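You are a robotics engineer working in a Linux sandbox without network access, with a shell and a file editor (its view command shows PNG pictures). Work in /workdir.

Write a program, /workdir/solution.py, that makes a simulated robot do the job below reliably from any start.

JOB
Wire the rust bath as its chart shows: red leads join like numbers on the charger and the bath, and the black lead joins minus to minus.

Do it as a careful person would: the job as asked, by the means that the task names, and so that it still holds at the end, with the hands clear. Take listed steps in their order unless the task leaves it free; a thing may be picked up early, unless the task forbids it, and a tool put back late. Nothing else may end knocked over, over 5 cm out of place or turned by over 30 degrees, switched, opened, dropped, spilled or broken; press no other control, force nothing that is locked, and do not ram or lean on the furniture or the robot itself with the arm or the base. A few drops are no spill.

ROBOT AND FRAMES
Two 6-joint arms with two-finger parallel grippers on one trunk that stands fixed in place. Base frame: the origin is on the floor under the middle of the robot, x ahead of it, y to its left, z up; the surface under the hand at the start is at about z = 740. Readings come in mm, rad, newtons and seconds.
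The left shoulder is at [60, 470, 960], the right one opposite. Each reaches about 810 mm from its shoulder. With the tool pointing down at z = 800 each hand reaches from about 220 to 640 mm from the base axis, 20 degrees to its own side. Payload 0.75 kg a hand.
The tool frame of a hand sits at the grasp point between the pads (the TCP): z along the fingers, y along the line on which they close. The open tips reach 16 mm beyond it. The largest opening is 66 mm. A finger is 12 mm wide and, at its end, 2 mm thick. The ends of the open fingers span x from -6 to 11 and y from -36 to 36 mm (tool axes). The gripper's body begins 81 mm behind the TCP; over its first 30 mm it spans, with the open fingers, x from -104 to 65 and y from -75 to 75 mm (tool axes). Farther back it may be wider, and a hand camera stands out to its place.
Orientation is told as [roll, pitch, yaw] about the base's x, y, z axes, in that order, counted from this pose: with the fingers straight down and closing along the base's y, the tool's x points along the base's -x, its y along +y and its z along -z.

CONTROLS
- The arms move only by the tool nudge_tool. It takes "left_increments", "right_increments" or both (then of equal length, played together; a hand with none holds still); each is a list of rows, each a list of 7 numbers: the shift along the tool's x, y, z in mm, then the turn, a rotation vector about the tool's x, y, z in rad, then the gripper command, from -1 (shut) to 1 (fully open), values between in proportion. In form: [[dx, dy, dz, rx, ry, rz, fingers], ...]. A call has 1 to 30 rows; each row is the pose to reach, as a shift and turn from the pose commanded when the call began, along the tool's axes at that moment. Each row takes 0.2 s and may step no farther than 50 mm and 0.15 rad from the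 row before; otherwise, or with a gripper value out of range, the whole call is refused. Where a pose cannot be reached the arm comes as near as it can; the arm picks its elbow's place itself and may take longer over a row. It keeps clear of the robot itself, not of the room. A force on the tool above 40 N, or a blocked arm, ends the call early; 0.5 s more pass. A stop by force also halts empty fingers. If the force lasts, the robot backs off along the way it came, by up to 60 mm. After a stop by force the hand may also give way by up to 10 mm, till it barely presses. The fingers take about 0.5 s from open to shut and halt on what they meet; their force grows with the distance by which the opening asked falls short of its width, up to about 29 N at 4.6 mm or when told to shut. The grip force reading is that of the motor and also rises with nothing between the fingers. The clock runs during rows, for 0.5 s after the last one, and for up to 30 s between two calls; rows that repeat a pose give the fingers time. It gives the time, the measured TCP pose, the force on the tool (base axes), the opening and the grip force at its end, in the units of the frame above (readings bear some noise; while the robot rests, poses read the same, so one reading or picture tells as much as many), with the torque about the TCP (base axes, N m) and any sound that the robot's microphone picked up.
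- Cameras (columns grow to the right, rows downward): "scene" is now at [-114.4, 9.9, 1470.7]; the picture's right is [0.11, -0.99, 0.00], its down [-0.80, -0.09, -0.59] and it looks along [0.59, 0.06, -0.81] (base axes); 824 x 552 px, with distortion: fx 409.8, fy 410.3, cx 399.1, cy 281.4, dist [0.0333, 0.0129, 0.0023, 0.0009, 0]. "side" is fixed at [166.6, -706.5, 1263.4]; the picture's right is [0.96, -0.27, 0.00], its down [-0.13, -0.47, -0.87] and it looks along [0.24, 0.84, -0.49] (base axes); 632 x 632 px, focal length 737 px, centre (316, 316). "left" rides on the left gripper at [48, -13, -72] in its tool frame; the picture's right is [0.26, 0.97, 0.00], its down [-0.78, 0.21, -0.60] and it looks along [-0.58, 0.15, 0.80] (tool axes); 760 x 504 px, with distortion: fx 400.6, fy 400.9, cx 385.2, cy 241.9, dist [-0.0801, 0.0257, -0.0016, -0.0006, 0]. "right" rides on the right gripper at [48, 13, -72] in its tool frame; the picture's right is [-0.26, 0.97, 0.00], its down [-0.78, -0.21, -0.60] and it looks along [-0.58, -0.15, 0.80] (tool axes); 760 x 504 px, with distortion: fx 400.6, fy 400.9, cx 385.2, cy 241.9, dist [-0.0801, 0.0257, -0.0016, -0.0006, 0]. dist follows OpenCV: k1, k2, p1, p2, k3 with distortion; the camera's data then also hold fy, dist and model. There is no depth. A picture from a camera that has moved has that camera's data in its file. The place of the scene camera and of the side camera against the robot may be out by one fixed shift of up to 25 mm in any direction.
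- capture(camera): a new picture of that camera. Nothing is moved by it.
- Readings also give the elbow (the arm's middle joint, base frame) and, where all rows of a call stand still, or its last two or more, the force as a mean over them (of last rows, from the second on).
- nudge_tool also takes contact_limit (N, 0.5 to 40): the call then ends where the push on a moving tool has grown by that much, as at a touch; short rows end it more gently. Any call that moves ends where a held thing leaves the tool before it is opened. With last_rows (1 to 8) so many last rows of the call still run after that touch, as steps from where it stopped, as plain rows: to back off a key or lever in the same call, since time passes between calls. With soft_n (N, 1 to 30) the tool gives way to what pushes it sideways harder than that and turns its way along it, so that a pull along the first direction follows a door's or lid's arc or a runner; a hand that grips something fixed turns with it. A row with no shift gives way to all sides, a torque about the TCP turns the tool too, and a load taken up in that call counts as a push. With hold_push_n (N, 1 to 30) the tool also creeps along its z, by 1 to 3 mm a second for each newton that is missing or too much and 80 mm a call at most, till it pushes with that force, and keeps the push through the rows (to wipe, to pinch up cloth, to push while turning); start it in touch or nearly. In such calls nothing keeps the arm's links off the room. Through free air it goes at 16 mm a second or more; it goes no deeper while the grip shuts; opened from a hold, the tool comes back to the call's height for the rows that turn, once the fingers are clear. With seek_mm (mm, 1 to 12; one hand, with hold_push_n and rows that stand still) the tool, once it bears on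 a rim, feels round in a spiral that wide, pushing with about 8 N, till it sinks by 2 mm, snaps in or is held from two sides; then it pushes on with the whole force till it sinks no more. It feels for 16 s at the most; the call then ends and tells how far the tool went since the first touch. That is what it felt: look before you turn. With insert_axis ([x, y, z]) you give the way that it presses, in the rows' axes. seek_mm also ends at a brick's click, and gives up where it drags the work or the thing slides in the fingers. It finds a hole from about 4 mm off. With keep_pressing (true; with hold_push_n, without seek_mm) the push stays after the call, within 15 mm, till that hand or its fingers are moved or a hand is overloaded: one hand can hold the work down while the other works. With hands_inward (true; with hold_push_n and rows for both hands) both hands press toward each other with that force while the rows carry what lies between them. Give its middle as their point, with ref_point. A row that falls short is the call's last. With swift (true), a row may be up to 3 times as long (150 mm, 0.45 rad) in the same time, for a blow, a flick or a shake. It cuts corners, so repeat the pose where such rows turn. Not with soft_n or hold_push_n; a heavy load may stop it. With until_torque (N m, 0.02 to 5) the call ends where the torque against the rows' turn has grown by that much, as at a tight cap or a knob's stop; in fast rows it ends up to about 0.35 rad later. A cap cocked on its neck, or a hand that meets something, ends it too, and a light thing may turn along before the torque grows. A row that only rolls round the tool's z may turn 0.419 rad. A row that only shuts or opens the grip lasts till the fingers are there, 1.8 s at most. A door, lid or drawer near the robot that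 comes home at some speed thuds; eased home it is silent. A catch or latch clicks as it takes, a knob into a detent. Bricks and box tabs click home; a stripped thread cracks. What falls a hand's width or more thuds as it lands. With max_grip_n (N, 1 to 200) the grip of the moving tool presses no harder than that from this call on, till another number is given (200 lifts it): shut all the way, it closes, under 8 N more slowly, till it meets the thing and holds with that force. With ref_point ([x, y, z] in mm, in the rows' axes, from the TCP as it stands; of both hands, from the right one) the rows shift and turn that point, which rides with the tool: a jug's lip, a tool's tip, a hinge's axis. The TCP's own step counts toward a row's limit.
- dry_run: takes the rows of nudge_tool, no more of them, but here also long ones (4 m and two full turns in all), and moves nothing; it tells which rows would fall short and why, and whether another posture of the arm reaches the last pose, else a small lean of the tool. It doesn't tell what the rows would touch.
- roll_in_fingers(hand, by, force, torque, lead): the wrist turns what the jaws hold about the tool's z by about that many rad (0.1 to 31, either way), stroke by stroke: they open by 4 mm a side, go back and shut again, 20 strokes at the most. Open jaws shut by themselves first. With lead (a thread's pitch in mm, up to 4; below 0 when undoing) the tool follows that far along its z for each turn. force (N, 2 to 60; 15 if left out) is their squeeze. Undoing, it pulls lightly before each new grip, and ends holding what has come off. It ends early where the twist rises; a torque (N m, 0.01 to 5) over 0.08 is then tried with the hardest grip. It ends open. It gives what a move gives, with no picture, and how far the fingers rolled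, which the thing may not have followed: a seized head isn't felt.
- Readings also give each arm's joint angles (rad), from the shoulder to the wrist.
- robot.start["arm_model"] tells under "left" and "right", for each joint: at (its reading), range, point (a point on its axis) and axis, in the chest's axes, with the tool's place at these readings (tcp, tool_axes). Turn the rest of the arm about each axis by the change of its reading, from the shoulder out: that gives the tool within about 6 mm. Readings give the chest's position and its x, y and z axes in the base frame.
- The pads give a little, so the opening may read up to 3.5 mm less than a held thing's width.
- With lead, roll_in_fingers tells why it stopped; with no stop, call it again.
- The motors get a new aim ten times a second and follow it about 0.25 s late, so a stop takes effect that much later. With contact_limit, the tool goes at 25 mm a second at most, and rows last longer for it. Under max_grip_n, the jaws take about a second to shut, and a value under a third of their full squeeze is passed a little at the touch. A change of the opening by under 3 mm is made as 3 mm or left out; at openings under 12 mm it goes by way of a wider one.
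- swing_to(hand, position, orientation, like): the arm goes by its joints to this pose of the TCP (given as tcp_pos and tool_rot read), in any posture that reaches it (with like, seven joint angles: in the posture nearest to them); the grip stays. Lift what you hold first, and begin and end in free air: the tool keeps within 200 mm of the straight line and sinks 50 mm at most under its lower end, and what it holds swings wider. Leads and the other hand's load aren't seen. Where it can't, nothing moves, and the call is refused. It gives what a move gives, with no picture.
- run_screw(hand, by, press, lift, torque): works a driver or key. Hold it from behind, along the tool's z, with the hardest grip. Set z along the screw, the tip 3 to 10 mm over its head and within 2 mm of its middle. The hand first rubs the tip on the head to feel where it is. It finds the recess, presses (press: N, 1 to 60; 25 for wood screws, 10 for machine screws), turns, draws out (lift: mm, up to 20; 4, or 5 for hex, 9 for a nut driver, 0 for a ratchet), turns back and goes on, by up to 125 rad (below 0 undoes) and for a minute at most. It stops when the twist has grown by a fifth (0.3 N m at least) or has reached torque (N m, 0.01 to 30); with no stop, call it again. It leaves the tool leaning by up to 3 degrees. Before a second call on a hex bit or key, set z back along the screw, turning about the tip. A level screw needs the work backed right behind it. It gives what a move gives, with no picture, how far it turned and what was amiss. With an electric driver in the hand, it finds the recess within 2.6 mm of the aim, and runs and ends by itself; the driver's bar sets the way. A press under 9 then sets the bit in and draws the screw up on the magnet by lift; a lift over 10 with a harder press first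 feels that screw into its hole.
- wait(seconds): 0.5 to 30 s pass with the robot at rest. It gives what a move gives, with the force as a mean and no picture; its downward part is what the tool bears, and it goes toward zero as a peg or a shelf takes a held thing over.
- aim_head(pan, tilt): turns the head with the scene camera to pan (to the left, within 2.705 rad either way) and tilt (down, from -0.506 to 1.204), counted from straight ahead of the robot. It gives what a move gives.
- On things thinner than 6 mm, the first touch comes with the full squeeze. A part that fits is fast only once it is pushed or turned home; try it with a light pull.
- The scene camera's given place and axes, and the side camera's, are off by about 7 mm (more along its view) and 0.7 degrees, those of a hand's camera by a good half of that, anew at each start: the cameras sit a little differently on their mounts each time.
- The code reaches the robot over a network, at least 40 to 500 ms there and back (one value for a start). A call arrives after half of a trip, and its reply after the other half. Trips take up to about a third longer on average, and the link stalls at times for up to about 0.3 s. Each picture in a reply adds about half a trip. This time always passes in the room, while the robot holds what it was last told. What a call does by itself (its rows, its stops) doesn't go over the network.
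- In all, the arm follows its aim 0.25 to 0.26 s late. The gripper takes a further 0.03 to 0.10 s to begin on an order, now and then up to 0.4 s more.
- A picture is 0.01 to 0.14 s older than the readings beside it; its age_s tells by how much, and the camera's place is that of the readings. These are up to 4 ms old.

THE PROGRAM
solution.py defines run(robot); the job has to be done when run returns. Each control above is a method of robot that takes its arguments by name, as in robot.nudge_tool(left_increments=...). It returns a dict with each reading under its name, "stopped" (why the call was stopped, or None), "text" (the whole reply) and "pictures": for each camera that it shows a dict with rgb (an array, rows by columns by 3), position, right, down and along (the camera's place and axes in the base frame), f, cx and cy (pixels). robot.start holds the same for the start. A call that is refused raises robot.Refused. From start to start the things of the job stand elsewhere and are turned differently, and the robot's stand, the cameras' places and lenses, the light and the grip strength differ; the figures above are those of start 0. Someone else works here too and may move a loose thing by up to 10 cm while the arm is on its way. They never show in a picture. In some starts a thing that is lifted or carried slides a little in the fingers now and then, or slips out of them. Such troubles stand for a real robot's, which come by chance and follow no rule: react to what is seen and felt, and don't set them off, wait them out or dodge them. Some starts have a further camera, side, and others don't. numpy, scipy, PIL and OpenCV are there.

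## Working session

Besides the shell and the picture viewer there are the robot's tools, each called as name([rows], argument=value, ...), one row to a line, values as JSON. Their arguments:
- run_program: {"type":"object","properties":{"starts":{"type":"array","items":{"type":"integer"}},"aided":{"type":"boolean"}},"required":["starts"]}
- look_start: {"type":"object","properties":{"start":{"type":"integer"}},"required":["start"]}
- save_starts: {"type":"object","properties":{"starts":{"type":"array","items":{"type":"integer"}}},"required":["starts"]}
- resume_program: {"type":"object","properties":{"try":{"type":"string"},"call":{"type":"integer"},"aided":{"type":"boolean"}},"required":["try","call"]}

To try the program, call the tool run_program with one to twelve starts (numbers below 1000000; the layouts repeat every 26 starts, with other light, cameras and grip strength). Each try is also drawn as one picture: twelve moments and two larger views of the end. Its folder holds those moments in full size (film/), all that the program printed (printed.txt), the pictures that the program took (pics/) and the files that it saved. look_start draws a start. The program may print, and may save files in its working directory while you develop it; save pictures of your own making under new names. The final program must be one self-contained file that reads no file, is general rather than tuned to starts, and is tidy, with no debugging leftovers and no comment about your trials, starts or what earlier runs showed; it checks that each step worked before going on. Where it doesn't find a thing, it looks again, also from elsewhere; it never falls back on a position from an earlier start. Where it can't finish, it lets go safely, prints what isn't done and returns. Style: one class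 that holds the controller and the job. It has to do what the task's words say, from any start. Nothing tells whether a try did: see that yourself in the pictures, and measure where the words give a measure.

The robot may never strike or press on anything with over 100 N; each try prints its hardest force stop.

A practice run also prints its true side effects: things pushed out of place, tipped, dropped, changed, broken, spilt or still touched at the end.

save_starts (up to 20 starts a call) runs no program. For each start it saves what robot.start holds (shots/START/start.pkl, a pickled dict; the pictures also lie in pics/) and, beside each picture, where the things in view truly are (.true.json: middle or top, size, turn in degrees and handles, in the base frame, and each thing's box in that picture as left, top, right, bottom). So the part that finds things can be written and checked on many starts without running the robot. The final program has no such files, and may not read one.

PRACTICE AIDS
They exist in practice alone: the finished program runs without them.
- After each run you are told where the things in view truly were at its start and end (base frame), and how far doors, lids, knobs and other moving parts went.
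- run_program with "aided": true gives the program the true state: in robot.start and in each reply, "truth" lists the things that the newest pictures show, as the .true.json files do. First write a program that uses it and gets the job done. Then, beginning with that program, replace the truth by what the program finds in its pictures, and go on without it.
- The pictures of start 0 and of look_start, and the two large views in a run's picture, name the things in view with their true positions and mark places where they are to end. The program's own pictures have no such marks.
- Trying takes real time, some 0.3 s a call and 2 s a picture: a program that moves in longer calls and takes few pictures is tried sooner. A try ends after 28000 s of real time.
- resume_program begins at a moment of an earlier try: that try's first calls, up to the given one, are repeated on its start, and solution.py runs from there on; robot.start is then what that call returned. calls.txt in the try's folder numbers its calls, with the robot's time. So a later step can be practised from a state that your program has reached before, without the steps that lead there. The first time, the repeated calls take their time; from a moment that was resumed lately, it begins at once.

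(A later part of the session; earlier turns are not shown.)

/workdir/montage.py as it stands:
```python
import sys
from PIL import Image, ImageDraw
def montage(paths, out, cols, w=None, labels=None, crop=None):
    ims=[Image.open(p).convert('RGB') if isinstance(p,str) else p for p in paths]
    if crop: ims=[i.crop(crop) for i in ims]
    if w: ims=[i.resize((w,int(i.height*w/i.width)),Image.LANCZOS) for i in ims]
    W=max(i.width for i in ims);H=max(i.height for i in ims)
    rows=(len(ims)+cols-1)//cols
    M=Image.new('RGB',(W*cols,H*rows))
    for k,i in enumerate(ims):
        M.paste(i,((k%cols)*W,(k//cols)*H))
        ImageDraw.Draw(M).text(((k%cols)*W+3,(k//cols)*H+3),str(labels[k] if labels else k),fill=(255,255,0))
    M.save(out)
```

View /workdir/v/scenes0.png

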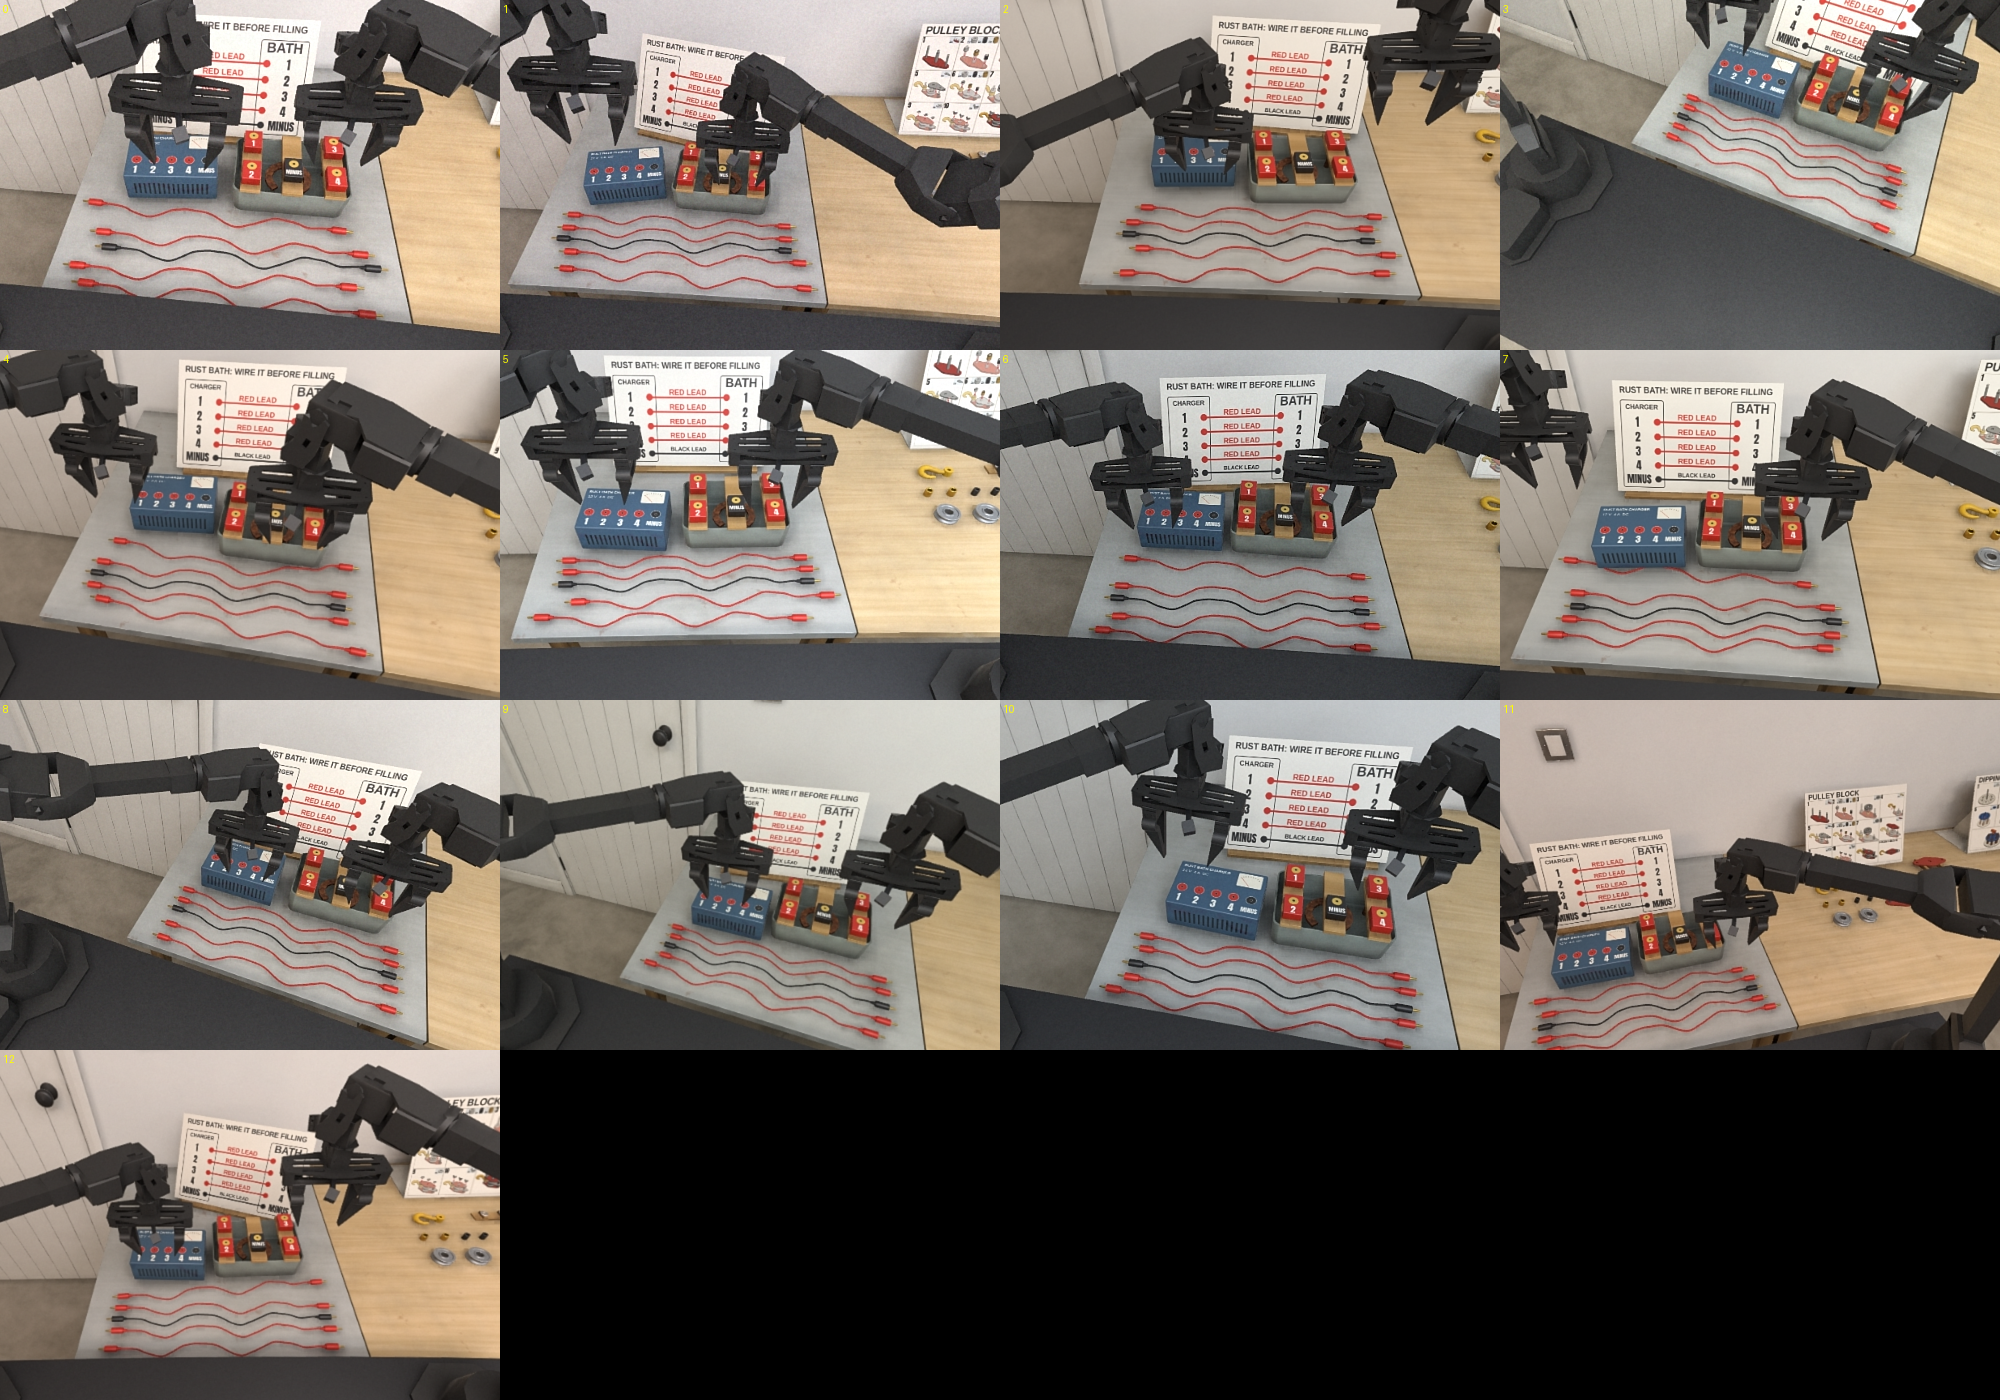

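View /workdir/v/scenes1.png

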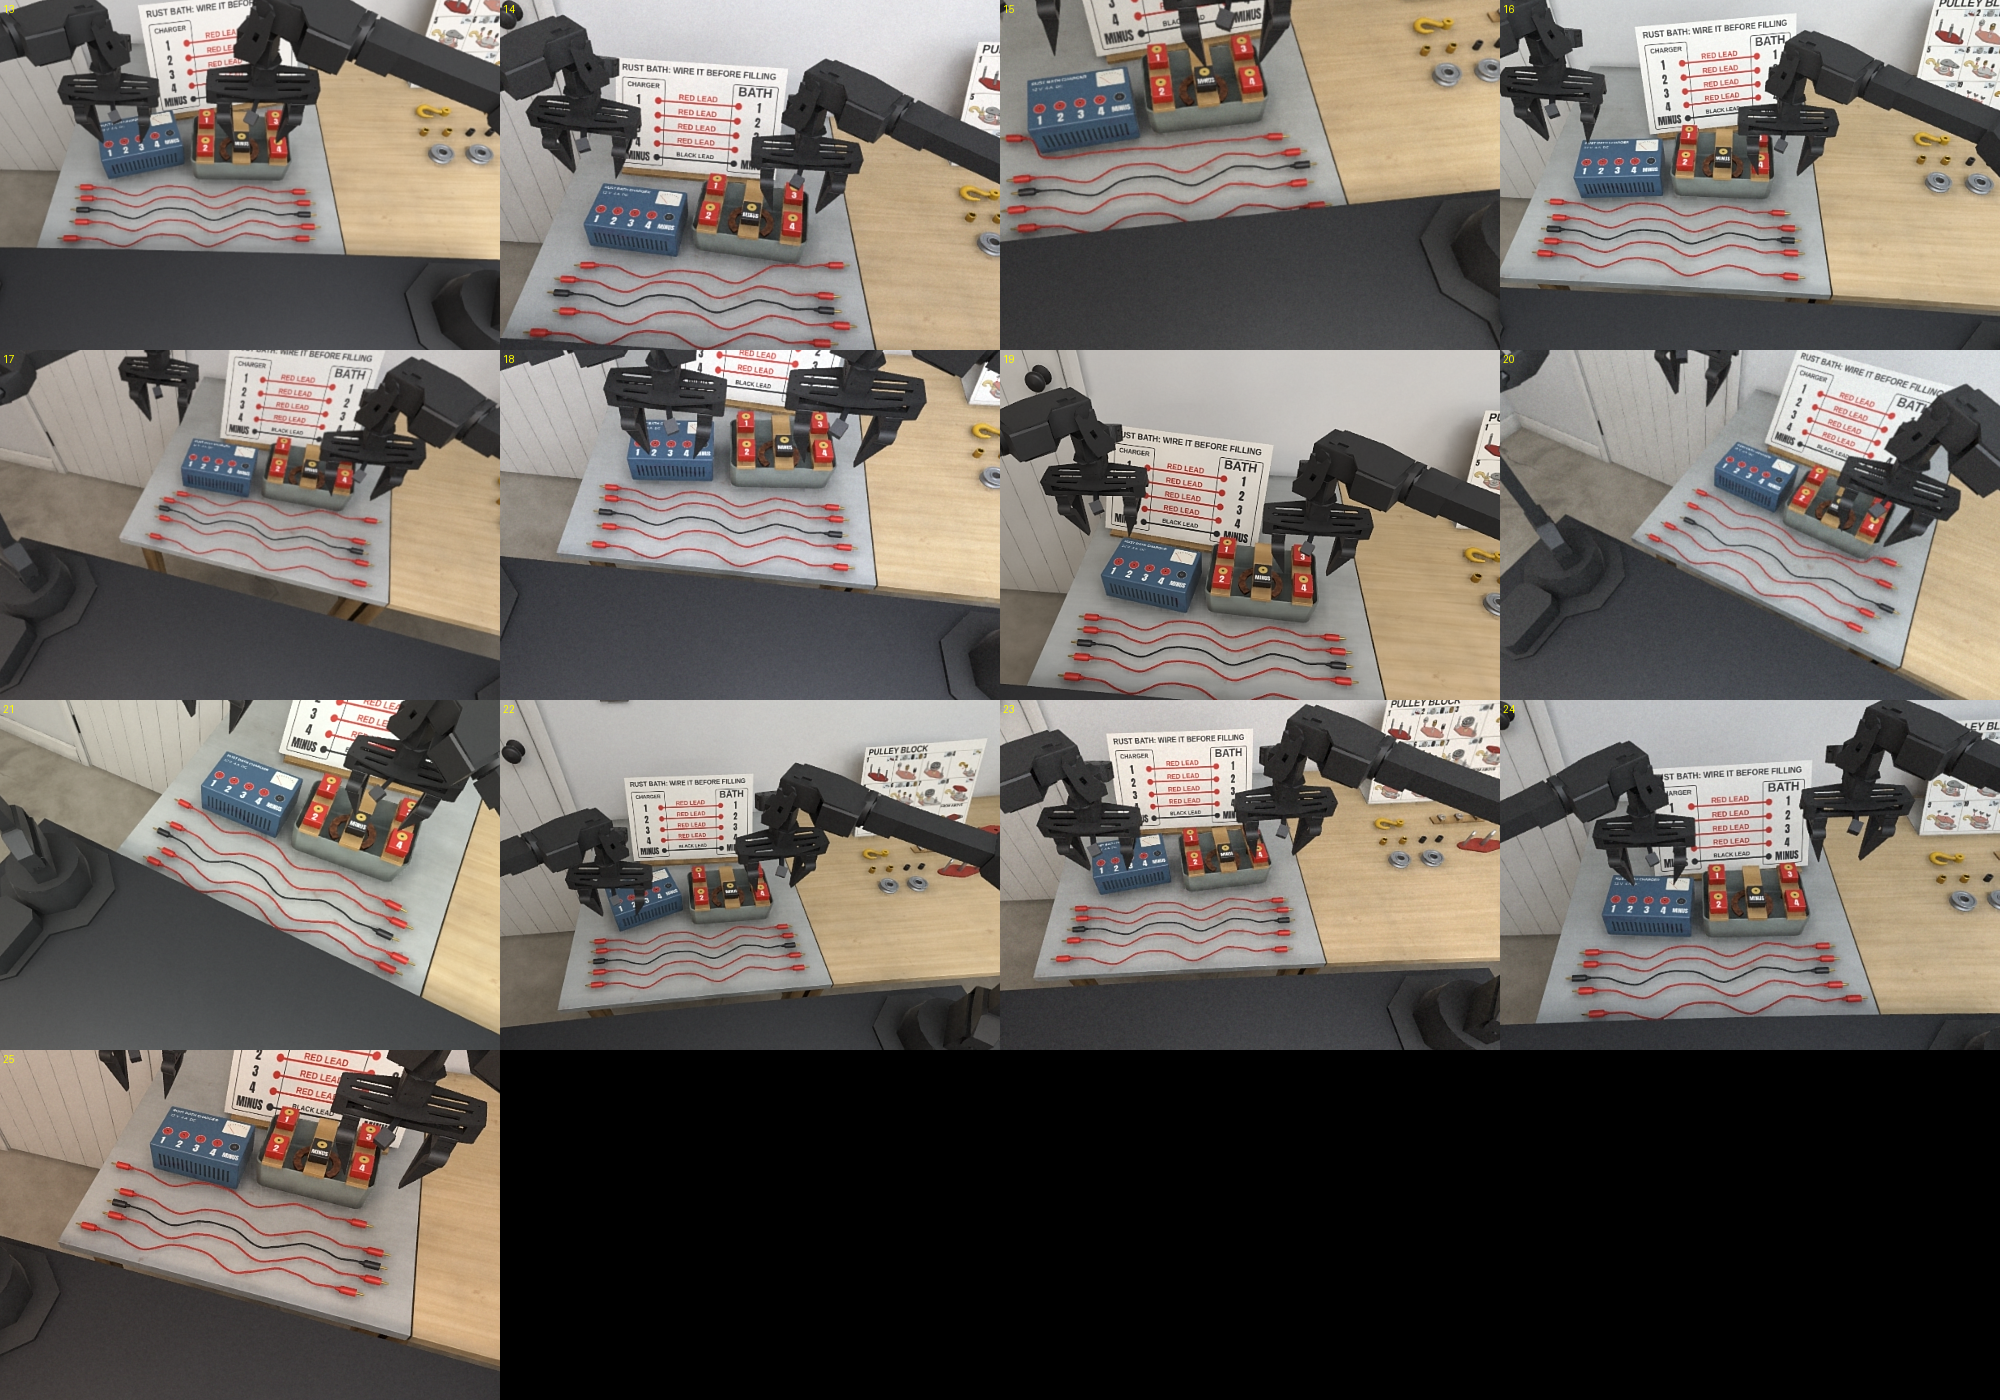

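```bash
cd /workdir; python3 -c "
import pickle,json,numpy as np
for i in range(26):
  seen={}
  for c in ['scene','left','right','side']:
    for x in json.load(open(f'shots/{i}/pics/000_{c}.true.json'))['things']:
      seen[(x['name'],tuple(x['centre']))]=x
  o=[(x['name'][:8],[int(v) for v in x['centre'][:2]],x.get('yaw')) for x in seen.values() if 'plug' not in x['name'] and 'lead' not in x['name']]
  p=[x for x in seen.values() if 'plug' in x['name']]
  L=sorted([(int(x['centre'][0]),int(x['centre'][1]),int(x['yaw'])) for x in p if x['centre'][1]>50])
  R=sorted([(int(x['centre'][0]),int(x['centre'][1])) for x in p if x['centre'][1]<50])
  print(i,o); print('    L',L,'R',R)
"
python3 -c "
from montage import *
import pickle
ims=[]
for i in [0,5,10,14,15,21]:
  s=pickle.load(open(f'shots/{i}/start.pkl','rb'))
  ims.append(Image.fromarray(s['pictures']['side']['rgb']))
montage(ims,'v/a.png',3)
"
```

```text
0 [('grey rus', [516, -92], -90.0)]
    L [(233, 299, 178), (269, 327, 179), (316, 275, 179), (352, 296, -180), (427, 333, 176)] R [(225, -239), (276, -211), (322, -263), (352, -242), (406, -204)]
1 [('grey rus', [556, 21], -92.0)]
    L [(287, 364, 177), (333, 369, 179), (369, 399, -180), (402, 396, -180), (444, 396, 178)] R [(273, -174), (337, -169), (369, -139), (402, -142), (441, -142)]
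2 [('blue cha', [582, 60], -88.0)]
    L [(270, 187, -179), (332, 164, 179), (369, 199, -180), (402, 196, -180), (447, 169, 178)] R [(289, -351), (334, -374), (369, -339), (402, -342), (437, -369)]
3 [('grey rus', [545, -32], -90.0)]
    L [(300, 344, 176), (336, 344, -180), (369, 349, -180), (402, 346, -180), (435, 354, -180)] R [(272, -193), (336, -194), (369, -189), (402, -192), (435, -184)]
4 [('blue cha', [586, 212], -85.0)]
    L [(304, 313, 175), (336, 344, -180), (369, 349, -180), (402, 346, -180), (469, 329, 170)] R [(273, -224), (336, -194), (369, -189), (402, -192), (481, -209)]
5 [('grey rus', [545, -82], -90.0)]
    L [(288, 331, 178), (323, 263, 180), (369, 299, -180), (402, 296, -180), (435, 304, -180)] R [(277, -207), (332, -275), (369, -239), (402, -242), (435, -234)]
6 [('blue cha', [533, 120], -90.0)]
    L [(240, 262, 178), (274, 235, 180), (319, 249, -180), (352, 246, -180), (431, 241, 177)] R [(236, -276), (286, -303), (319, -289), (352, -292), (413, -297)]
7 [('blue cha', [547, 225], -85.0)]
    L [(298, 361, 180), (336, 344, -180), (367, 336, 179), (402, 346, -180), (493, 388, 111)] R [(306, -177), (336, -194), (369, -202), (402, -192), (459, -148)]
8 [('grey rus', [550, -91], -89.0)]
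    L [(274, 296, 180), (318, 294, -180), (369, 299, -180), (402, 296, -180), (440, 298, 179)] R [(284, -241), (335, -243), (369, -239), (402, -242), (440, -240)]
9 [('blue cha', [525, 168], -90.0)]
    L [(303, 325, 177), (337, 299, 177), (370, 300, 178), (402, 296, -180), (435, 304, -180)] R [(288, -212), (326, -239), (364, -238), (402, -242), (435, -234)]
10 [('grey rus', [495, -132], -90.0)]
    L [(249, 283, 178), (281, 256, 179), (313, 257, 179), (352, 246, -180), (385, 254, -180)] R [(238, -255), (283, -282), (314, -281), (352, -292), (385, -284)]
11 [('blue cha', [538, 178], -89.0)]
    L [(304, 270, 179), (336, 294, -180), (369, 299, -180), (402, 296, -180), (445, 322, 178)] R [(306, -268), (336, -244), (369, -239), (402, -242), (435, -216)]
12 [('blue cha', [506, 121], -92.0)]
    L [(238, 251, 179), (286, 244, -180), (319, 249, -180), (352, 246, -180), (388, 246, -177)] R [(239, -287), (286, -294), (319, -289), (352, -292), (429, -290)]
13 [('blue cha', [501, 173], -74.0)]
    L [(242, 311, 180), (286, 294, -180), (319, 299, -180), (352, 296, -180), (385, 304, -180)] R [(254, -227), (286, -244), (319, -239), (352, -242), (385, -234)]
14 [('grey rus', [514, -34], -96.0)]
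    L [(232, 364, -179), (279, 324, 180), (319, 349, -180), (352, 346, -180), (390, 315, 175)] R [(250, -173), (289, -214), (319, -189), (352, -192), (430, -222)]
15 [('blue cha', [482, 168], -85.0)]
    L [(244, 278, 177), (284, 299, 178), (321, 284, 179), (352, 296, -180), (454, 320, -6)] R [(227, -260), (279, -239), (320, -254), (352, -242), (394, -214)]
16 [('grey rus', [563, 18], -90.0)]
    L [(304, 398, 176), (336, 394, -180), (369, 399, -180), (402, 396, -180), (448, 416, 178)] R [(278, -140), (336, -144), (369, -139), (402, -142), (445, -122)]
17 [('blue cha', [585, 226], -88.0)]
    L [(321, 337, 179), (386, 335, 179), (419, 349, -180), (452, 346, -180), (485, 317, -176)] R [(326, -201), (386, -203), (419, -189), (452, -192), (532, -218)]
18 [('blue cha', [539, 163], -85.0)]
    L [(272, 292, 179), (322, 282, 179), (361, 300, 179), (402, 296, -180), (435, 304, -180)] R [(277, -246), (328, -256), (360, -238), (402, -242), (435, -234)]
19 [('grey rus', [498, -74], -92.0)]
    L [(242, 299, 177), (286, 294, -180), (319, 299, -180), (352, 296, -180), (385, 304, -180)] R [(227, -239), (286, -244), (319, -239), (352, -242), (385, -234)]
20 [('grey rus', [551, 28], -93.0)]
    L [(269, 424, 180), (323, 410, 179), (365, 374, 178), (416, 393, -180), (472, 397, 167)] R [(281, -114), (329, -128), (362, -164), (425, -145), (494, -141)]
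21 [('grey rus', [507, 20], -87.0)]
    L [(241, 388, 179), (277, 373, 179), (321, 413, 178), (352, 396, -180), (422, 415, 175)] R [(247, -150), (277, -165), (313, -125), (352, -142), (387, -122)]
22 [('blue cha', [557, 125], -71.0)]
    L [(300, 245, 178), (336, 244, -180), (369, 249, -180), (402, 246, -180), (435, 254, -180)] R [(297, -293), (336, -294), (369, -289), (402, -292), (435, -284)]
23 [('blue cha', [560, 171], -80.0)]
    L [(287, 321, 178), (337, 306, 178), (369, 299, -180), (402, 296, -180), (435, 304, -180)] R [(284, -217), (331, -232), (369, -239), (402, -242), (435, -234)]
24 [('blue cha', [492, 113], -94.0)]
    L [(233, 213, -179), (286, 244, -180), (317, 264, 179), (352, 246, -180), (384, 248, 179)] R [(253, -324), (286, -294), (322, -274), (352, -292), (387, -290)]
25 [('blue cha', [549, 263], -92.0)]
    L [(294, 436, 179), (336, 394, -180), (369, 399, -180), (402, 396, -180), (473, 435, 178)] R [(298, -102), (336, -144), (369, -139), (402, -142), (464, -103)]
```

View /workdir/v/a.png

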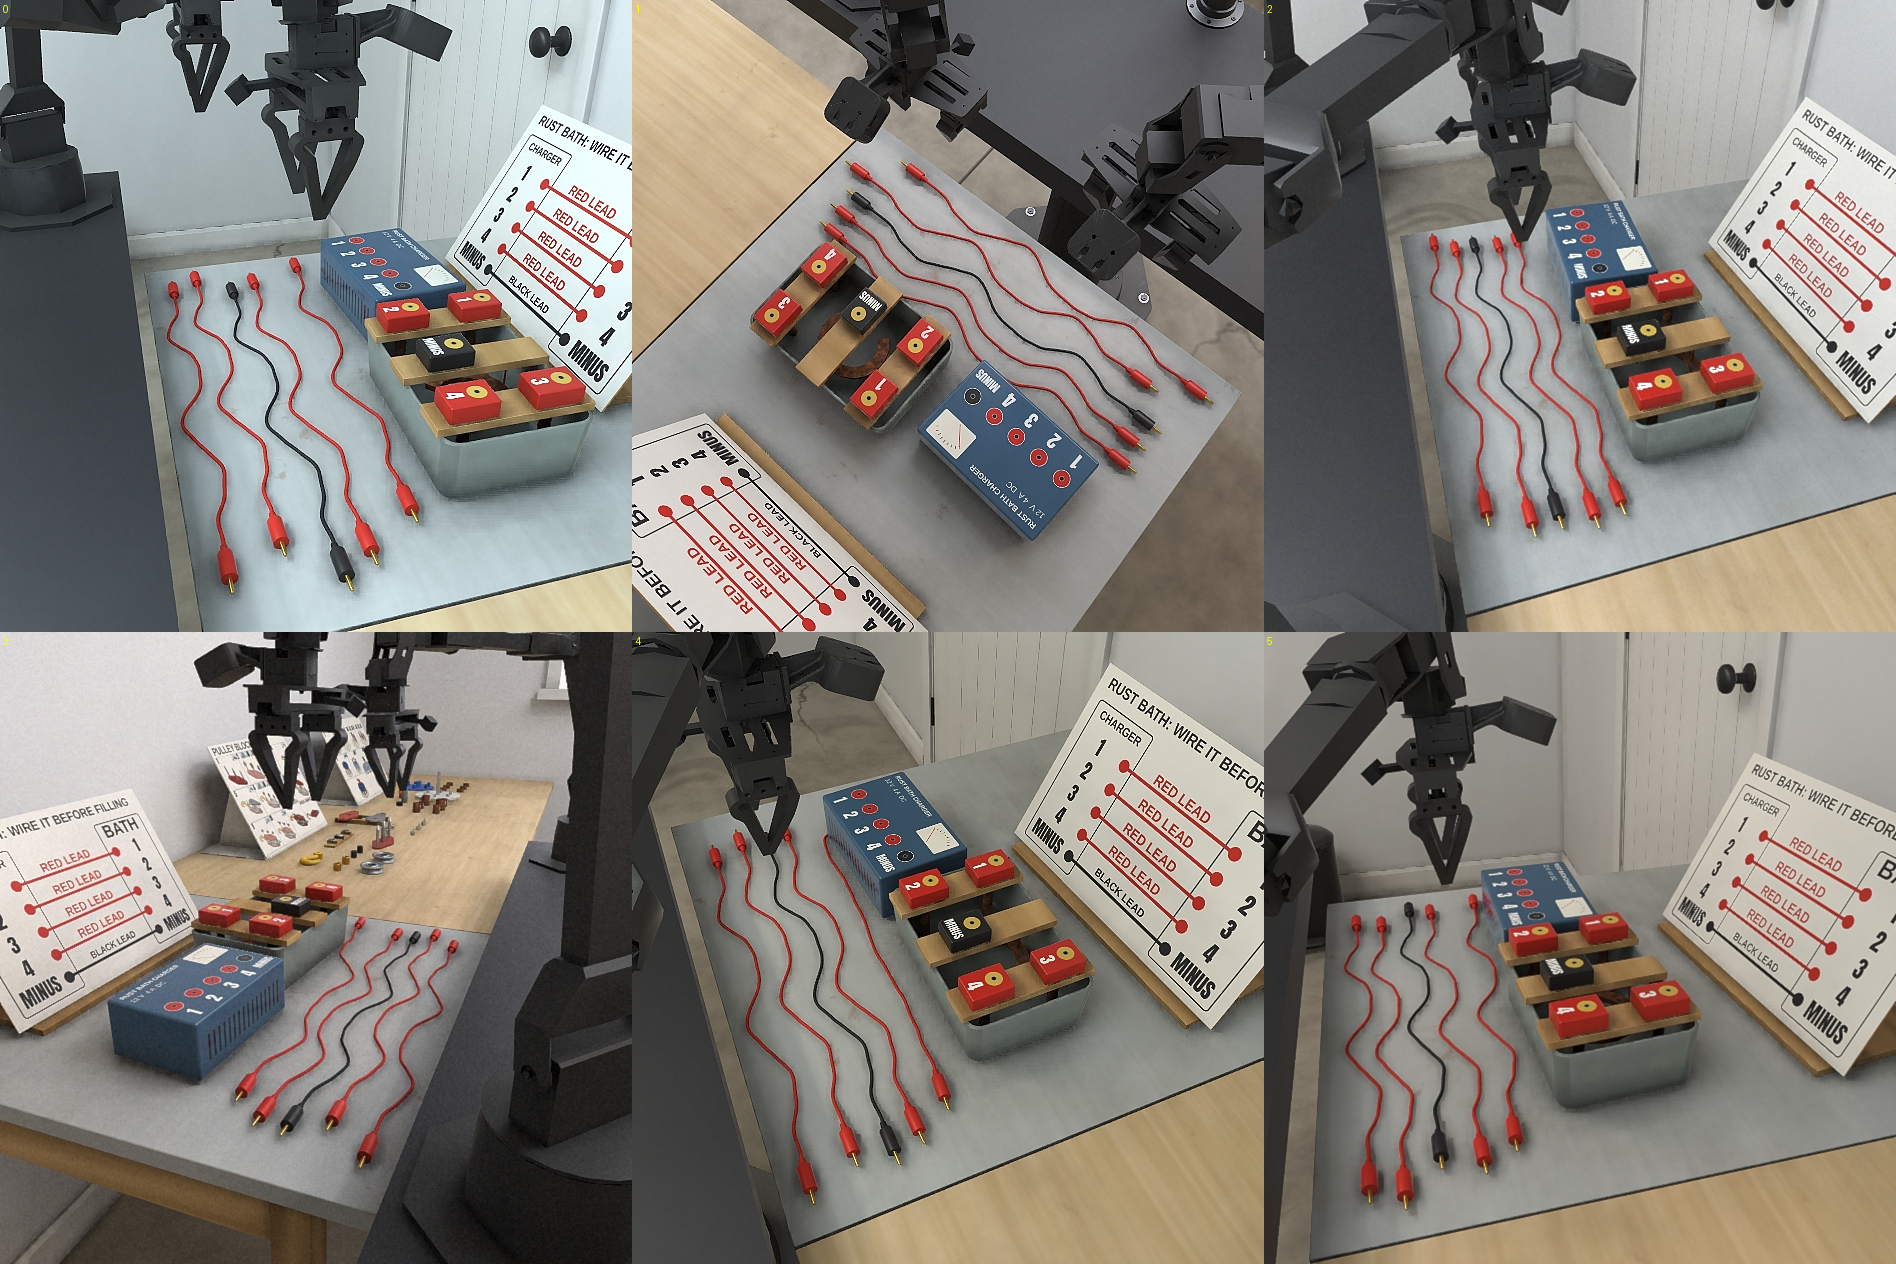

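```bash
cd /workdir
cat > base.py <<'E'
import time, pickle
import numpy as np
from scipy.spatial.transform import Rotation as Rot
R0=np.diag([-1.,1.,-1.])
def rv(v): return Rot.from_rotvec(v).as_matrix()
def lg(R): return Rot.from_matrix(R).as_rotvec()
def rot_of(rpy): return Rot.from_euler('xyz',rpy).as_matrix()@R0
def rpy_of(R): return Rot.from_matrix(R@R0).as_euler('xyz')
def unit(v): v=np.asarray(v,float); return v/np.linalg.norm(v)
def frame(z,x):
    z=unit(z); x=unit(np.asarray(x,float)-z*np.dot(x,z)); return np.stack([x,np.cross(z,x),z],1)
class B:
    def __init__(s,robot):
        s.r=robot; s.last=robot.start; s.g={'left':1.,'right':1.}
    def pose(s,h): return np.array(s.last[h+'_tcp_pos']),rot_of(s.last[h+'_tool_rot'])
    def call(s,name,**k):
        t=time.time(); r=getattr(s.r,name)(**k)
        if 'left_tcp_pos' in r: s.last=r
        return r
    def rows(s,h,p,R,step=30,rstep=0.12,hold=2,g=None):
        p0,Rm=s.pose(h)
        d=Rm.T@(np.asarray(p)-p0); w=lg(Rm.T@R)
        n=int(max(1,np.ceil(np.linalg.norm(d)/step),np.ceil(np.linalg.norm(w)/rstep)))
        if g is not None: s.g[h]=g
        return [[*map(float,d*min(1,(i+1)/n)),*map(float,w*min(1,(i+1)/n)),s.g[h]] for i in range(n+hold)]
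    def move(s,h,p,R,step=30,rstep=0.12,hold=0,g=None,**k):
        rows=s.rows(h,p,R,step,rstep,hold,g)
        r=s.call('nudge_tool',**{h+'_increments':rows[:30]},**k)
        q,Q=s.pose(h)
        print('mv',h,'t',r['time_s'],'err',np.round(q-p,1),np.round(np.degrees(lg(Q@R.T)),1),'F',r[h+'_force'],'w',r[h+'_grip_width'],r[h+'_grip_force'],'stop',r['stopped'],list(r.get('pictures',{})))
        return r
E
cat > e1.py <<'E'
def run(robot):
    b=B(robot)
    print([k for k in robot.start], [m for m in dir(robot) if not m.startswith('_')])
    p,R=b.pose('right')
    r=b.move('right',[330,-330,1050],R)
    print(r['text']); print([k for k in r])
    r=robot.capture(camera='scene'); print(r['text']); print([k for k in r]); print(r.get('truth'))
    a=np.radians(52)
    Rg=frame([0,np.cos(a),-np.sin(a)],[0,1,0])
    tgt=np.array([233,299,757.])
    pre=tgt-Rg[:,2]*80
    print(robot.dry_run(left_increments=b.rows('left',pre,Rg,hold=0))['text'])
    for i in range(4):
        r=b.move('left',pre,Rg,g=0.0)
    print(r['text'])
    r=robot.capture(camera='left'); print(r['text']); print(r.get('truth'))
    r=robot.capture(camera='side')
    r=robot.wait(seconds=1); print(r['text'])
    # small steps
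    for d in [[1,0,0]]*5+[[-1,0,0]]*5+[[0,1,0]]*5+[[0,-1,0]]*5:
        p0,R0_=b.pose('left')
        r=b.call('nudge_tool',left_increments=[[*d,0,0,0,0.0]]*2)
        p1,R1=b.pose('left')
        print(d,np.round(R0_.T@(p1-p0),1),np.round(np.degrees(lg(R0_.T@R1)),2),r['left_force'])
E
cat base.py e1.py > solution.py
```

```text
(no output)
```

run_program(starts=[0], aided=true)

```text
start 0: the program ran to its end; ended at 31 s after 30 calls; force stops 0; side effects: none; picture: runs/003_start0/film.png
truly, at the start (base frame, mm): red lead middle [229.0, 30.0, 743.0]; red banana plug middle [233.0, 299.0, 747.0], turned 178.0 degrees; red banana plug middle [225.0, -239.0, 747.0], turned 177.0 degrees; red lead middle [272.0, 58.0, 743.0]; red banana plug middle [269.0, 327.0, 747.0], turned 179.0 degrees; red banana plug middle [276.0, -211.0, 747.0], turned 179.0 degrees; red lead middle [352.0, 27.0, 743.0]; red banana plug middle [352.0, 296.0, 747.0], turned -180.0 degrees; red banana plug middle [352.0, -242.0, 747.0], turned 180.0 degrees; red lead middle [417.0, 65.0, 743.0]; red banana plug middle [427.0, 333.0, 747.0], turned 176.0 degrees; red banana plug middle [406.0, -204.0, 747.0], turned 176.0 degrees; black lead middle [319.0, 6.0, 743.0]; black banana plug middle [316.0, 275.0, 747.0], turned 179.0 degrees; black banana plug middle [322.0, -263.0, 747.0], turned 179.0 degrees; grey rust bath middle [516.0, -92.0, 793.0], turned -90.0 degrees
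truly, at the end (base frame, mm): red lead middle [229.0, 30.0, 743.0]; red banana plug middle [233.0, 299.0, 747.0], turned 178.0 degrees; red banana plug middle [225.0, -239.0, 747.0], turned 177.0 degrees; red lead middle [272.0, 58.0, 743.0]; red banana plug middle [269.0, 327.0, 747.0], turned 179.0 degrees; red banana plug middle [276.0, -211.0, 747.0], turned 179.0 degrees; red lead middle [352.0, 27.0, 743.0]; red banana plug middle [352.0, 296.0, 747.0], turned -180.0 degrees; red banana plug middle [352.0, -242.0, 747.0], turned 180.0 degrees; red lead middle [417.0, 65.0, 743.0]; red banana plug middle [427.0, 333.0, 747.0], turned 176.0 degrees; red banana plug middle [406.0, -204.0, 747.0], turned 176.0 degrees; black lead middle [319.0, 6.0, 743.0]; black banana plug middle [316.0, 275.0, 747.0], turned 179.0 degrees; black banana plug middle [322.0, -263.0, 747.0], turned 179.0 degrees; blue charger middle [521.0, 168.0, 780.0], turned -85.0 degrees
2.0, -238.0, 747.0], [317.0, 250.0, 747.0]], 'top_z': 748.0}, {'name': 'black banana plug', 'centre': [316.0, 275.0, 747.0], 'size': [15.0, 15.0, 54.0], 'yaw': 179.0, 'tilt': 90, 'foot_top_z': [740.0, 755.0]}, {'name': 'black banana plug', 'centre': [322.0, -263.0, 747.0], 'size': [15.0, 15.0, 54.0], 'yaw': 179.0, 'tilt': 90, 'foot_top_z': [740.0, 755.0]}, {'name': 'blue charger', 'centre': [521.0, 168.0, 780.0], 'size': [200.0, 130.0, 80.0], 'yaw': -85.0, 'tilt': 0, 'foot_top_z': [740.0, 820.0]}]
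time_s: 10.5
left_tcp_pos: [232.0, 251.0, 818.0]
left_tool_rot: [-0.005, 0.668, -1.581]
left_force: [-1.8, 2.1, 0.1]
left_mean force: [-0.34, 0.6, 0.32]
left_wrist_torque: [-0.14, -0.06, 0.01]
left_grip_width: 32.9
left_grip_force: 0.0
left_joint angles: [1.107, 0.464, 0.0, 1.965, -0.291, 1.339, -0.314]
left_elbow: [144.2, 302.1, 1202.0]
right_tcp_pos: [329.9, -330.1, 1046.8]
right_tool_rot: [-0.005, 0.019, 0.0]
right_force: [3.4, 1.2, 0.6]
right_mean force: [2.54, 1.5, 0.78]
right_wrist_torque: [-0.03, 0.02, -0.03]
right_grip_width: 66.1
right_grip_force: 0.1
right_joint angles: [0.475, -0.168, 0.0, 1.803, 0.005, 1.527, 0.473]
right_elbow: [68.0, -466.0, 1266.0]
chest position: [0.0, -0.1, 960.1]
chest axes: [[1.0, 0.0, 0.0], [0.0, 1.0, 0.0], [0.0, 0.0, 1.0]]
head pan, tilt: [0.106, 0.935]
[1, 0, 0] [ 0.6 -0.1  0.6] [ 0.11  0.11 -0.  ] [-0.2, -0.7, -0.6]
[1, 0, 0] [ 0.1 -0.1  0.2] [-0.07  0.    0.09] [0.1, 0.4, -0.2]
[1, 0, 0] [ 0.5 -0.3  0.4] [ 0.11  0.11 -0.  ] [0.8, -2.1, -0.7]
[1, 0, 0] [1.1 0.2 1. ] [0.04 0.17 0.09] [1.1, -1.5, -0.9]
[1, 0, 0] [ 0.2 -0.   0.2] [0. 0. 0.] [0.7, -1.3, -1.2]
[-1, 0, 0] [ 0.3 -0.2  0.5] [ 0.06  0.11 -0.  ] [1.2, -1.1, -1.2]
[-1, 0, 0] [ 0.1 -0.   0.1] [0. 0. 0.] [0.6, -0.6, -0.8]
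[-1, 0, 0] [0. 0. 0.] [0. 0. 0.] [-0.1, 0.4, -0.3]
[-1, 0, 0] [-0.  -0.  -0.1] [0. 0. 0.] [-0.5, 2.5, -0.1]
[-1, 0, 0] [-0.2  0.  -0.1] [0. 0. 0.] [-0.5, 2.2, 0.8]
[0, 1, 0] [-0.2  0.1 -0.1] [0. 0. 0.] [-0.4, 2.9, 0.7]
[0, 1, 0] [ 0.1  0.1 -0.1] [0. 0. 0.] [-1.0, 3.3, 0.6]
[0, 1, 0] [-0.2  0.2 -0.3] [-0.06 -0.11  0.  ] [-0.9, 1.9, 0.3]
[0, 1, 0] [-0.3  1.5 -0.7] [ 0.07 -0.12 -0.09] [-1.2, 3.3, 1.1]
[0, 1, 0] [ 0.1  0.6 -0. ] [0. 0. 0.] [-2.3, 2.4, 0.6]
[0, -1, 0] [-0.1  0.2 -0.2] [0. 0. 0.] [-1.6, 1.2, 0.2]
[0, -1, 0] [-0.1  0.1 -0.1] [-0.11  0.    0.  ] [-0.4, 2.6, 1.4]
[0, -1, 0] [-0.1 -0.1 -0.1] [ 0.11 -0.   -0.  ] [-0.6, 1.3, 0.8]
[0, -1, 0] [-0.3 -0.4  0. ] [-0.11  0.    0.  ] [0.6, 0.3, 0.5]
[0, -1, 0] [-0.2 -0.5 -0. ] [0. 0. 0.] [0.2, 1.2, 0.4]
```

```bash
cd /workdir; ls runs/003_start0 runs/003_start0/pics; cut -c1-260 runs/003_start0/printed.txt | head -120 | grep -v -E "^(right_|chest|head|left_elbow|left_wrist)"; head -c 600 runs/003_start0/calls.txt
```

```text
runs/003_start0:
calls.txt
film
film.png
pics
printed.txt
solution.py

runs/003_start0/pics:
000_left.json
000_left.png
000_right.json
000_right.png
000_scene.json
000_scene.png
000_side.json
000_side.png
002_scene.json
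002_scene.png
009_left.json
009_left.png
010_side.json
010_side.png
['stopped', 'text', 'time_s', 'left_tcp_pos', 'left_tool_rot', 'left_force', 'left_wrist_torque', 'left_grip_width', 'left_grip_force', 'left_joint angles', 'left_elbow', 'right_tcp_pos', 'right_tool_rot', 'right_force', 'right_wrist_torque', 'right_grip_width
mv right t 2.0 err [ 0.7  1.7 -2.7] [ 0.2  0.7 -0. ] F [3.3, 3.1, 1.5] w 66.1 0.0 stop None []
time_s: 2.0
left_tcp_pos: [271.9, 101.1, 1082.2]
left_tool_rot: [0.01, 0.007, 0.0]
left_force: [-0.3, -0.2, -0.2]
left_grip_width: 66.1
left_grip_force: 0.1
left_joint angles: [1.049, 0.25, 0.0, 1.168, 0.0, 1.737, 1.049]
right joints allow a turn about the tool's z of: [2.443, -3.491]
['stopped', 'text', 'time_s', 'left_tcp_pos', 'left_tool_rot', 'left_force', 'left_wrist_torque', 'left_grip_width', 'left_grip_force', 'left_joint angles', 'left_elbow', 'right_tcp_pos', 'right_tool_rot', 'right_force', 'right_wrist_torque', 'right_grip_width
taken
['stopped', 'text', 'taken', 'truth', 'pictures']
[{'name': 'red lead', 'centre': [229.0, 30.0, 743.0], 'corners': [[232.0, 274.0, 747.0], [225.0, -214.0, 747.0], [225.0, -214.0, 747.0], [232.0, 274.0, 747.0]], 'top_z': 748.0}, {'name': 'red banana plug', 'centre': [233.0, 299.0, 747.0], 'size': [15.0, 15.0, 
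every row is in reach
mv left t 5.8 err [ 3.1 -3.6  5.7] [-0.9 -0.6  0.7] F [0.6, -0.1, 0.8] w 32.9 0.0 stop None []
mv left t 6.8 err [ 0.2 -0.6  0.2] [-0.3 -0.1 -0.2] F [1.7, -1.4, 1.7] w 32.9 0.0 stop None []
mv left t 7.6 err [-0.7  0.2 -1.6] [ 0.1  0.1 -0.3] F [0.2, 0.5, 0.0] w 32.9 0.0 stop None []
mv left t 8.4 err [-0.9  0.7 -1.8] [ 0.3  0.2 -0.4] F [-0.8, 0.9, 1.2] w 32.9 0.1 stop None []
time_s: 8.4
left_tcp_pos: [232.1, 250.4, 818.2]
left_tool_rot: [-0.005, 0.668, -1.581]
left_force: [-0.8, 0.9, 1.2]
left_grip_width: 32.9
left_grip_force: 0.1
left_joint angles: [1.107, 0.464, 0.0, 1.965, -0.291, 1.337, -0.314]
left joints allow a turn about the tool's z of: [2.618, -3.316]
taken
[{'name': 'red lead', 'centre': [229.0, 30.0, 743.0], 'corners': [[232.0, 274.0, 747.0], [225.0, -214.0, 747.0], [225.0, -214.0, 747.0], [232.0, 274.0, 747.0]], 'top_z': 748.0}, {'name': 'red banana plug', 'centre': [233.0, 299.0, 747.0], 'size': [15.0, 15.0, 
time_s: 10.5
left_tcp_pos: [232.0, 251.0, 818.0]
left_tool_rot: [-0.005, 0.668, -1.581]
left_force: [-1.8, 2.1, 0.1]
left_mean force: [-0.34, 0.6, 0.32]
left_grip_width: 32.9
left_grip_force: 0.0
left_joint angles: [1.107, 0.464, 0.0, 1.965, -0.291, 1.339, -0.314]
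[1, 0, 0] [ 0.6 -0.1  0.6] [ 0.11  0.11 -0.  ] [-0.2, -0.7, -0.6]
[1, 0, 0] [ 0.1 -0.1  0.2] [-0.07  0.    0.09] [0.1, 0.4, -0.2]
[1, 0, 0] [ 0.5 -0.3  0.4] [ 0.11  0.11 -0.  ] [0.8, -2.1, -0.7]
[1, 0, 0] [1.1 0.2 1. ] [0.04 0.17 0.09] [1.1, -1.5, -0.9]
[1, 0, 0] [ 0.2 -0.   0.2] [0. 0. 0.] [0.7, -1.3, -1.2]
[-1, 0, 0] [ 0.3 -0.2  0.5] [ 0.06  0.11 -0.  ] [1.2, -1.1, -1.2]
[-1, 0, 0] [ 0.1 -0.   0.1] [0. 0. 0.] [0.6, -0.6, -0.8]
[-1, 0, 0] [0. 0. 0.] [0. 0. 0.] [-0.1, 0.4, -0.3]
[-1, 0, 0] [-0.  -0.  -0.1] [0. 0. 0.] [-0.5, 2.5, -0.1]
[-1, 0, 0] [-0.2  0.  -0.1] [0. 0. 0.] [-0.5, 2.2, 0.8]
[0, 1, 0] [-0.2  0.1 -0.1] [0. 0. 0.] [-0.4, 2.9, 0.7]
[0, 1, 0] [ 0.1  0.1 -0.1] [0. 0. 0.] [-1.0, 3.3, 0.6]
[0, 1, 0] [-0.2  0.2 -0.3] [-0.06 -0.11  0.  ] [-0.9, 1.9, 0.3]
[0, 1, 0] [-0.3  1.5 -0.7] [ 0.07 -0.12 -0.09] [-1.2, 3.3, 1.1]
[0, 1, 0] [ 0.1  0.6 -0. ] [0. 0. 0.] [-2.3, 2.4, 0.6]
[0, -1, 0] [-0.1  0.2 -0.2] [0. 0. 0.] [-1.6, 1.2, 0.2]
[0, -1, 0] [-0.1  0.1 -0.1] [-0.11  0.    0.  ] [-0.4, 2.6, 1.4]
[0, -1, 0] [-0.1 -0.1 -0.1] [ 0.11 -0.   -0.  ] [-0.6, 1.3, 0.8]
[0, -1, 0] [-0.3 -0.4  0. ] [-0.11  0.    0.  ] [0.6, 0.3, 0.5]
[0, -1, 0] [-0.2 -0.5 -0. ] [0. 0. 0.] [0.2, 1.2, 0.4]
1 2.0 s nudge_tool
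2 2.2 s capture
3 2.4 s dry_run
4 5.8 s nudge_tool
5 6.8 s nudge_tool
6 7.6 s nudge_tool
7 8.4 s nudge_tool
8 8.6 s capture
9 8.8 s capture
10 10.5 s wait
11 11.5 s nudge_tool
12 12.6 s nudge_tool
13 13.6 s nudge_tool
14 14.6 s nudge_tool
15 15.7 s nudge_tool
16 16.7 s nudge_tool
17 17.8 s nudge_tool
18 18.8 s nudge_tool
19 19.8 s nudge_tool
20 20.9 s nudge_tool
21 21.9 s nudge_tool
22 22.9 s nudge_tool
23 24.0 s nudge_tool
24 25.0 s nudge_tool
25 26.1 s nudge_tool
26 27.1 s nudge_tool
27 28.1 s nudge_tool
28 29.1 s nudge_tool
29 30.2 s nudge_tool
30 31.2 s nudge_tool
```

View /workdir/runs/003_start0/pics/009_left.png

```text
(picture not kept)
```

View /workdir/runs/003_start0/pics/010_side.png

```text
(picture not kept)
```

```bash
cd /workdir; cat > camlib.py <<'E'
import json,numpy as np,cv2
from PIL import Image
class Cam:
    def __init__(s,p):
        s.rgb=p.get('rgb'); s.c=np.array(p['position'],float)
        R=np.stack([p['right'],p['down'],p['along']],1).astype(float); U,_,V=np.linalg.svd(R); s.R=U@V
        s.K=np.array([[p['f'],0,p['cx']],[0,p.get('fy',p['f']),p['cy']],[0,0,1.]]); s.d=np.array(p.get('dist',[0]*5),float)
    def proj(s,P):
        P=(np.atleast_2d(P)-s.c)@s.R
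        return cv2.projectPoints(P.astype(float),np.zeros(3),np.zeros(3),s.K,s.d)[0][:,0]
    def ray(s,uv):
        n=cv2.undistortPointsIter(np.atleast_2d(uv).astype(float)[:,None],s.K,s.d,None,None,(3,30,1e-9))[:,0]
        return np.c_[n,np.ones(len(n))]@s.R.T
    def plane(s,uv,z):
        r=s.ray(uv); return s.c+r*((z-s.c[2])/r[:,2:])
    def top(s,x0,x1,y0,y1,z,k):
        xs=np.arange(x1,x0,-1/k); ys=np.arange(y1,y0,-1/k)
        X,Y=np.meshgrid(xs,ys,indexing='ij')
        uv=s.proj(np.c_[X.ravel(),Y.ravel(),np.full(X.size,z)]).reshape(*X.shape,2).astype(np.float32)
        return cv2.remap(s.rgb,uv[...,0],uv[...,1],cv2.INTER_CUBIC)
def load(path):
    p=json.load(open(path.replace('.png','')+'.json')); p['rgb']=np.array(Image.open(path.replace('.png','')+'.png').convert('RGB')); return Cam(p)
E
python3 -c "
from camlib import *
np.set_printoptions(precision=1,suppress=True)
c=load('runs/003_start0/pics/009_left')
print(c.c)
print(c.plane([[395,68],[391,98],[378,172],[373,197],[486,26],[483,53],[473,122],[469,147],[646,137],[643,168],[636,232],[632,253]],747.3))
Image.fromarray(c.rgb[10:230,340:520]).resize((720,880),Image.CUBIC if hasattr(Image,'CUBIC') else 3).save('v/a.png')
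"
```

```text
[219.3 243.2 905.7]
[[233.6 320.5 747.3]
 [234.4 307.8 747.3]
 [235.2 276.9 747.3]
 [235.2 266.6 747.3]
 [268.5 349.8 747.3]
 [269.3 337.5 747.3]
 [270.3 306.8 747.3]
 [270.6 295.9 747.3]
 [354.7 322.  747.3]
 [355.6 307.3 747.3]
 [357.1 277.3 747.3]
 [356.8 267.4 747.3]]
```

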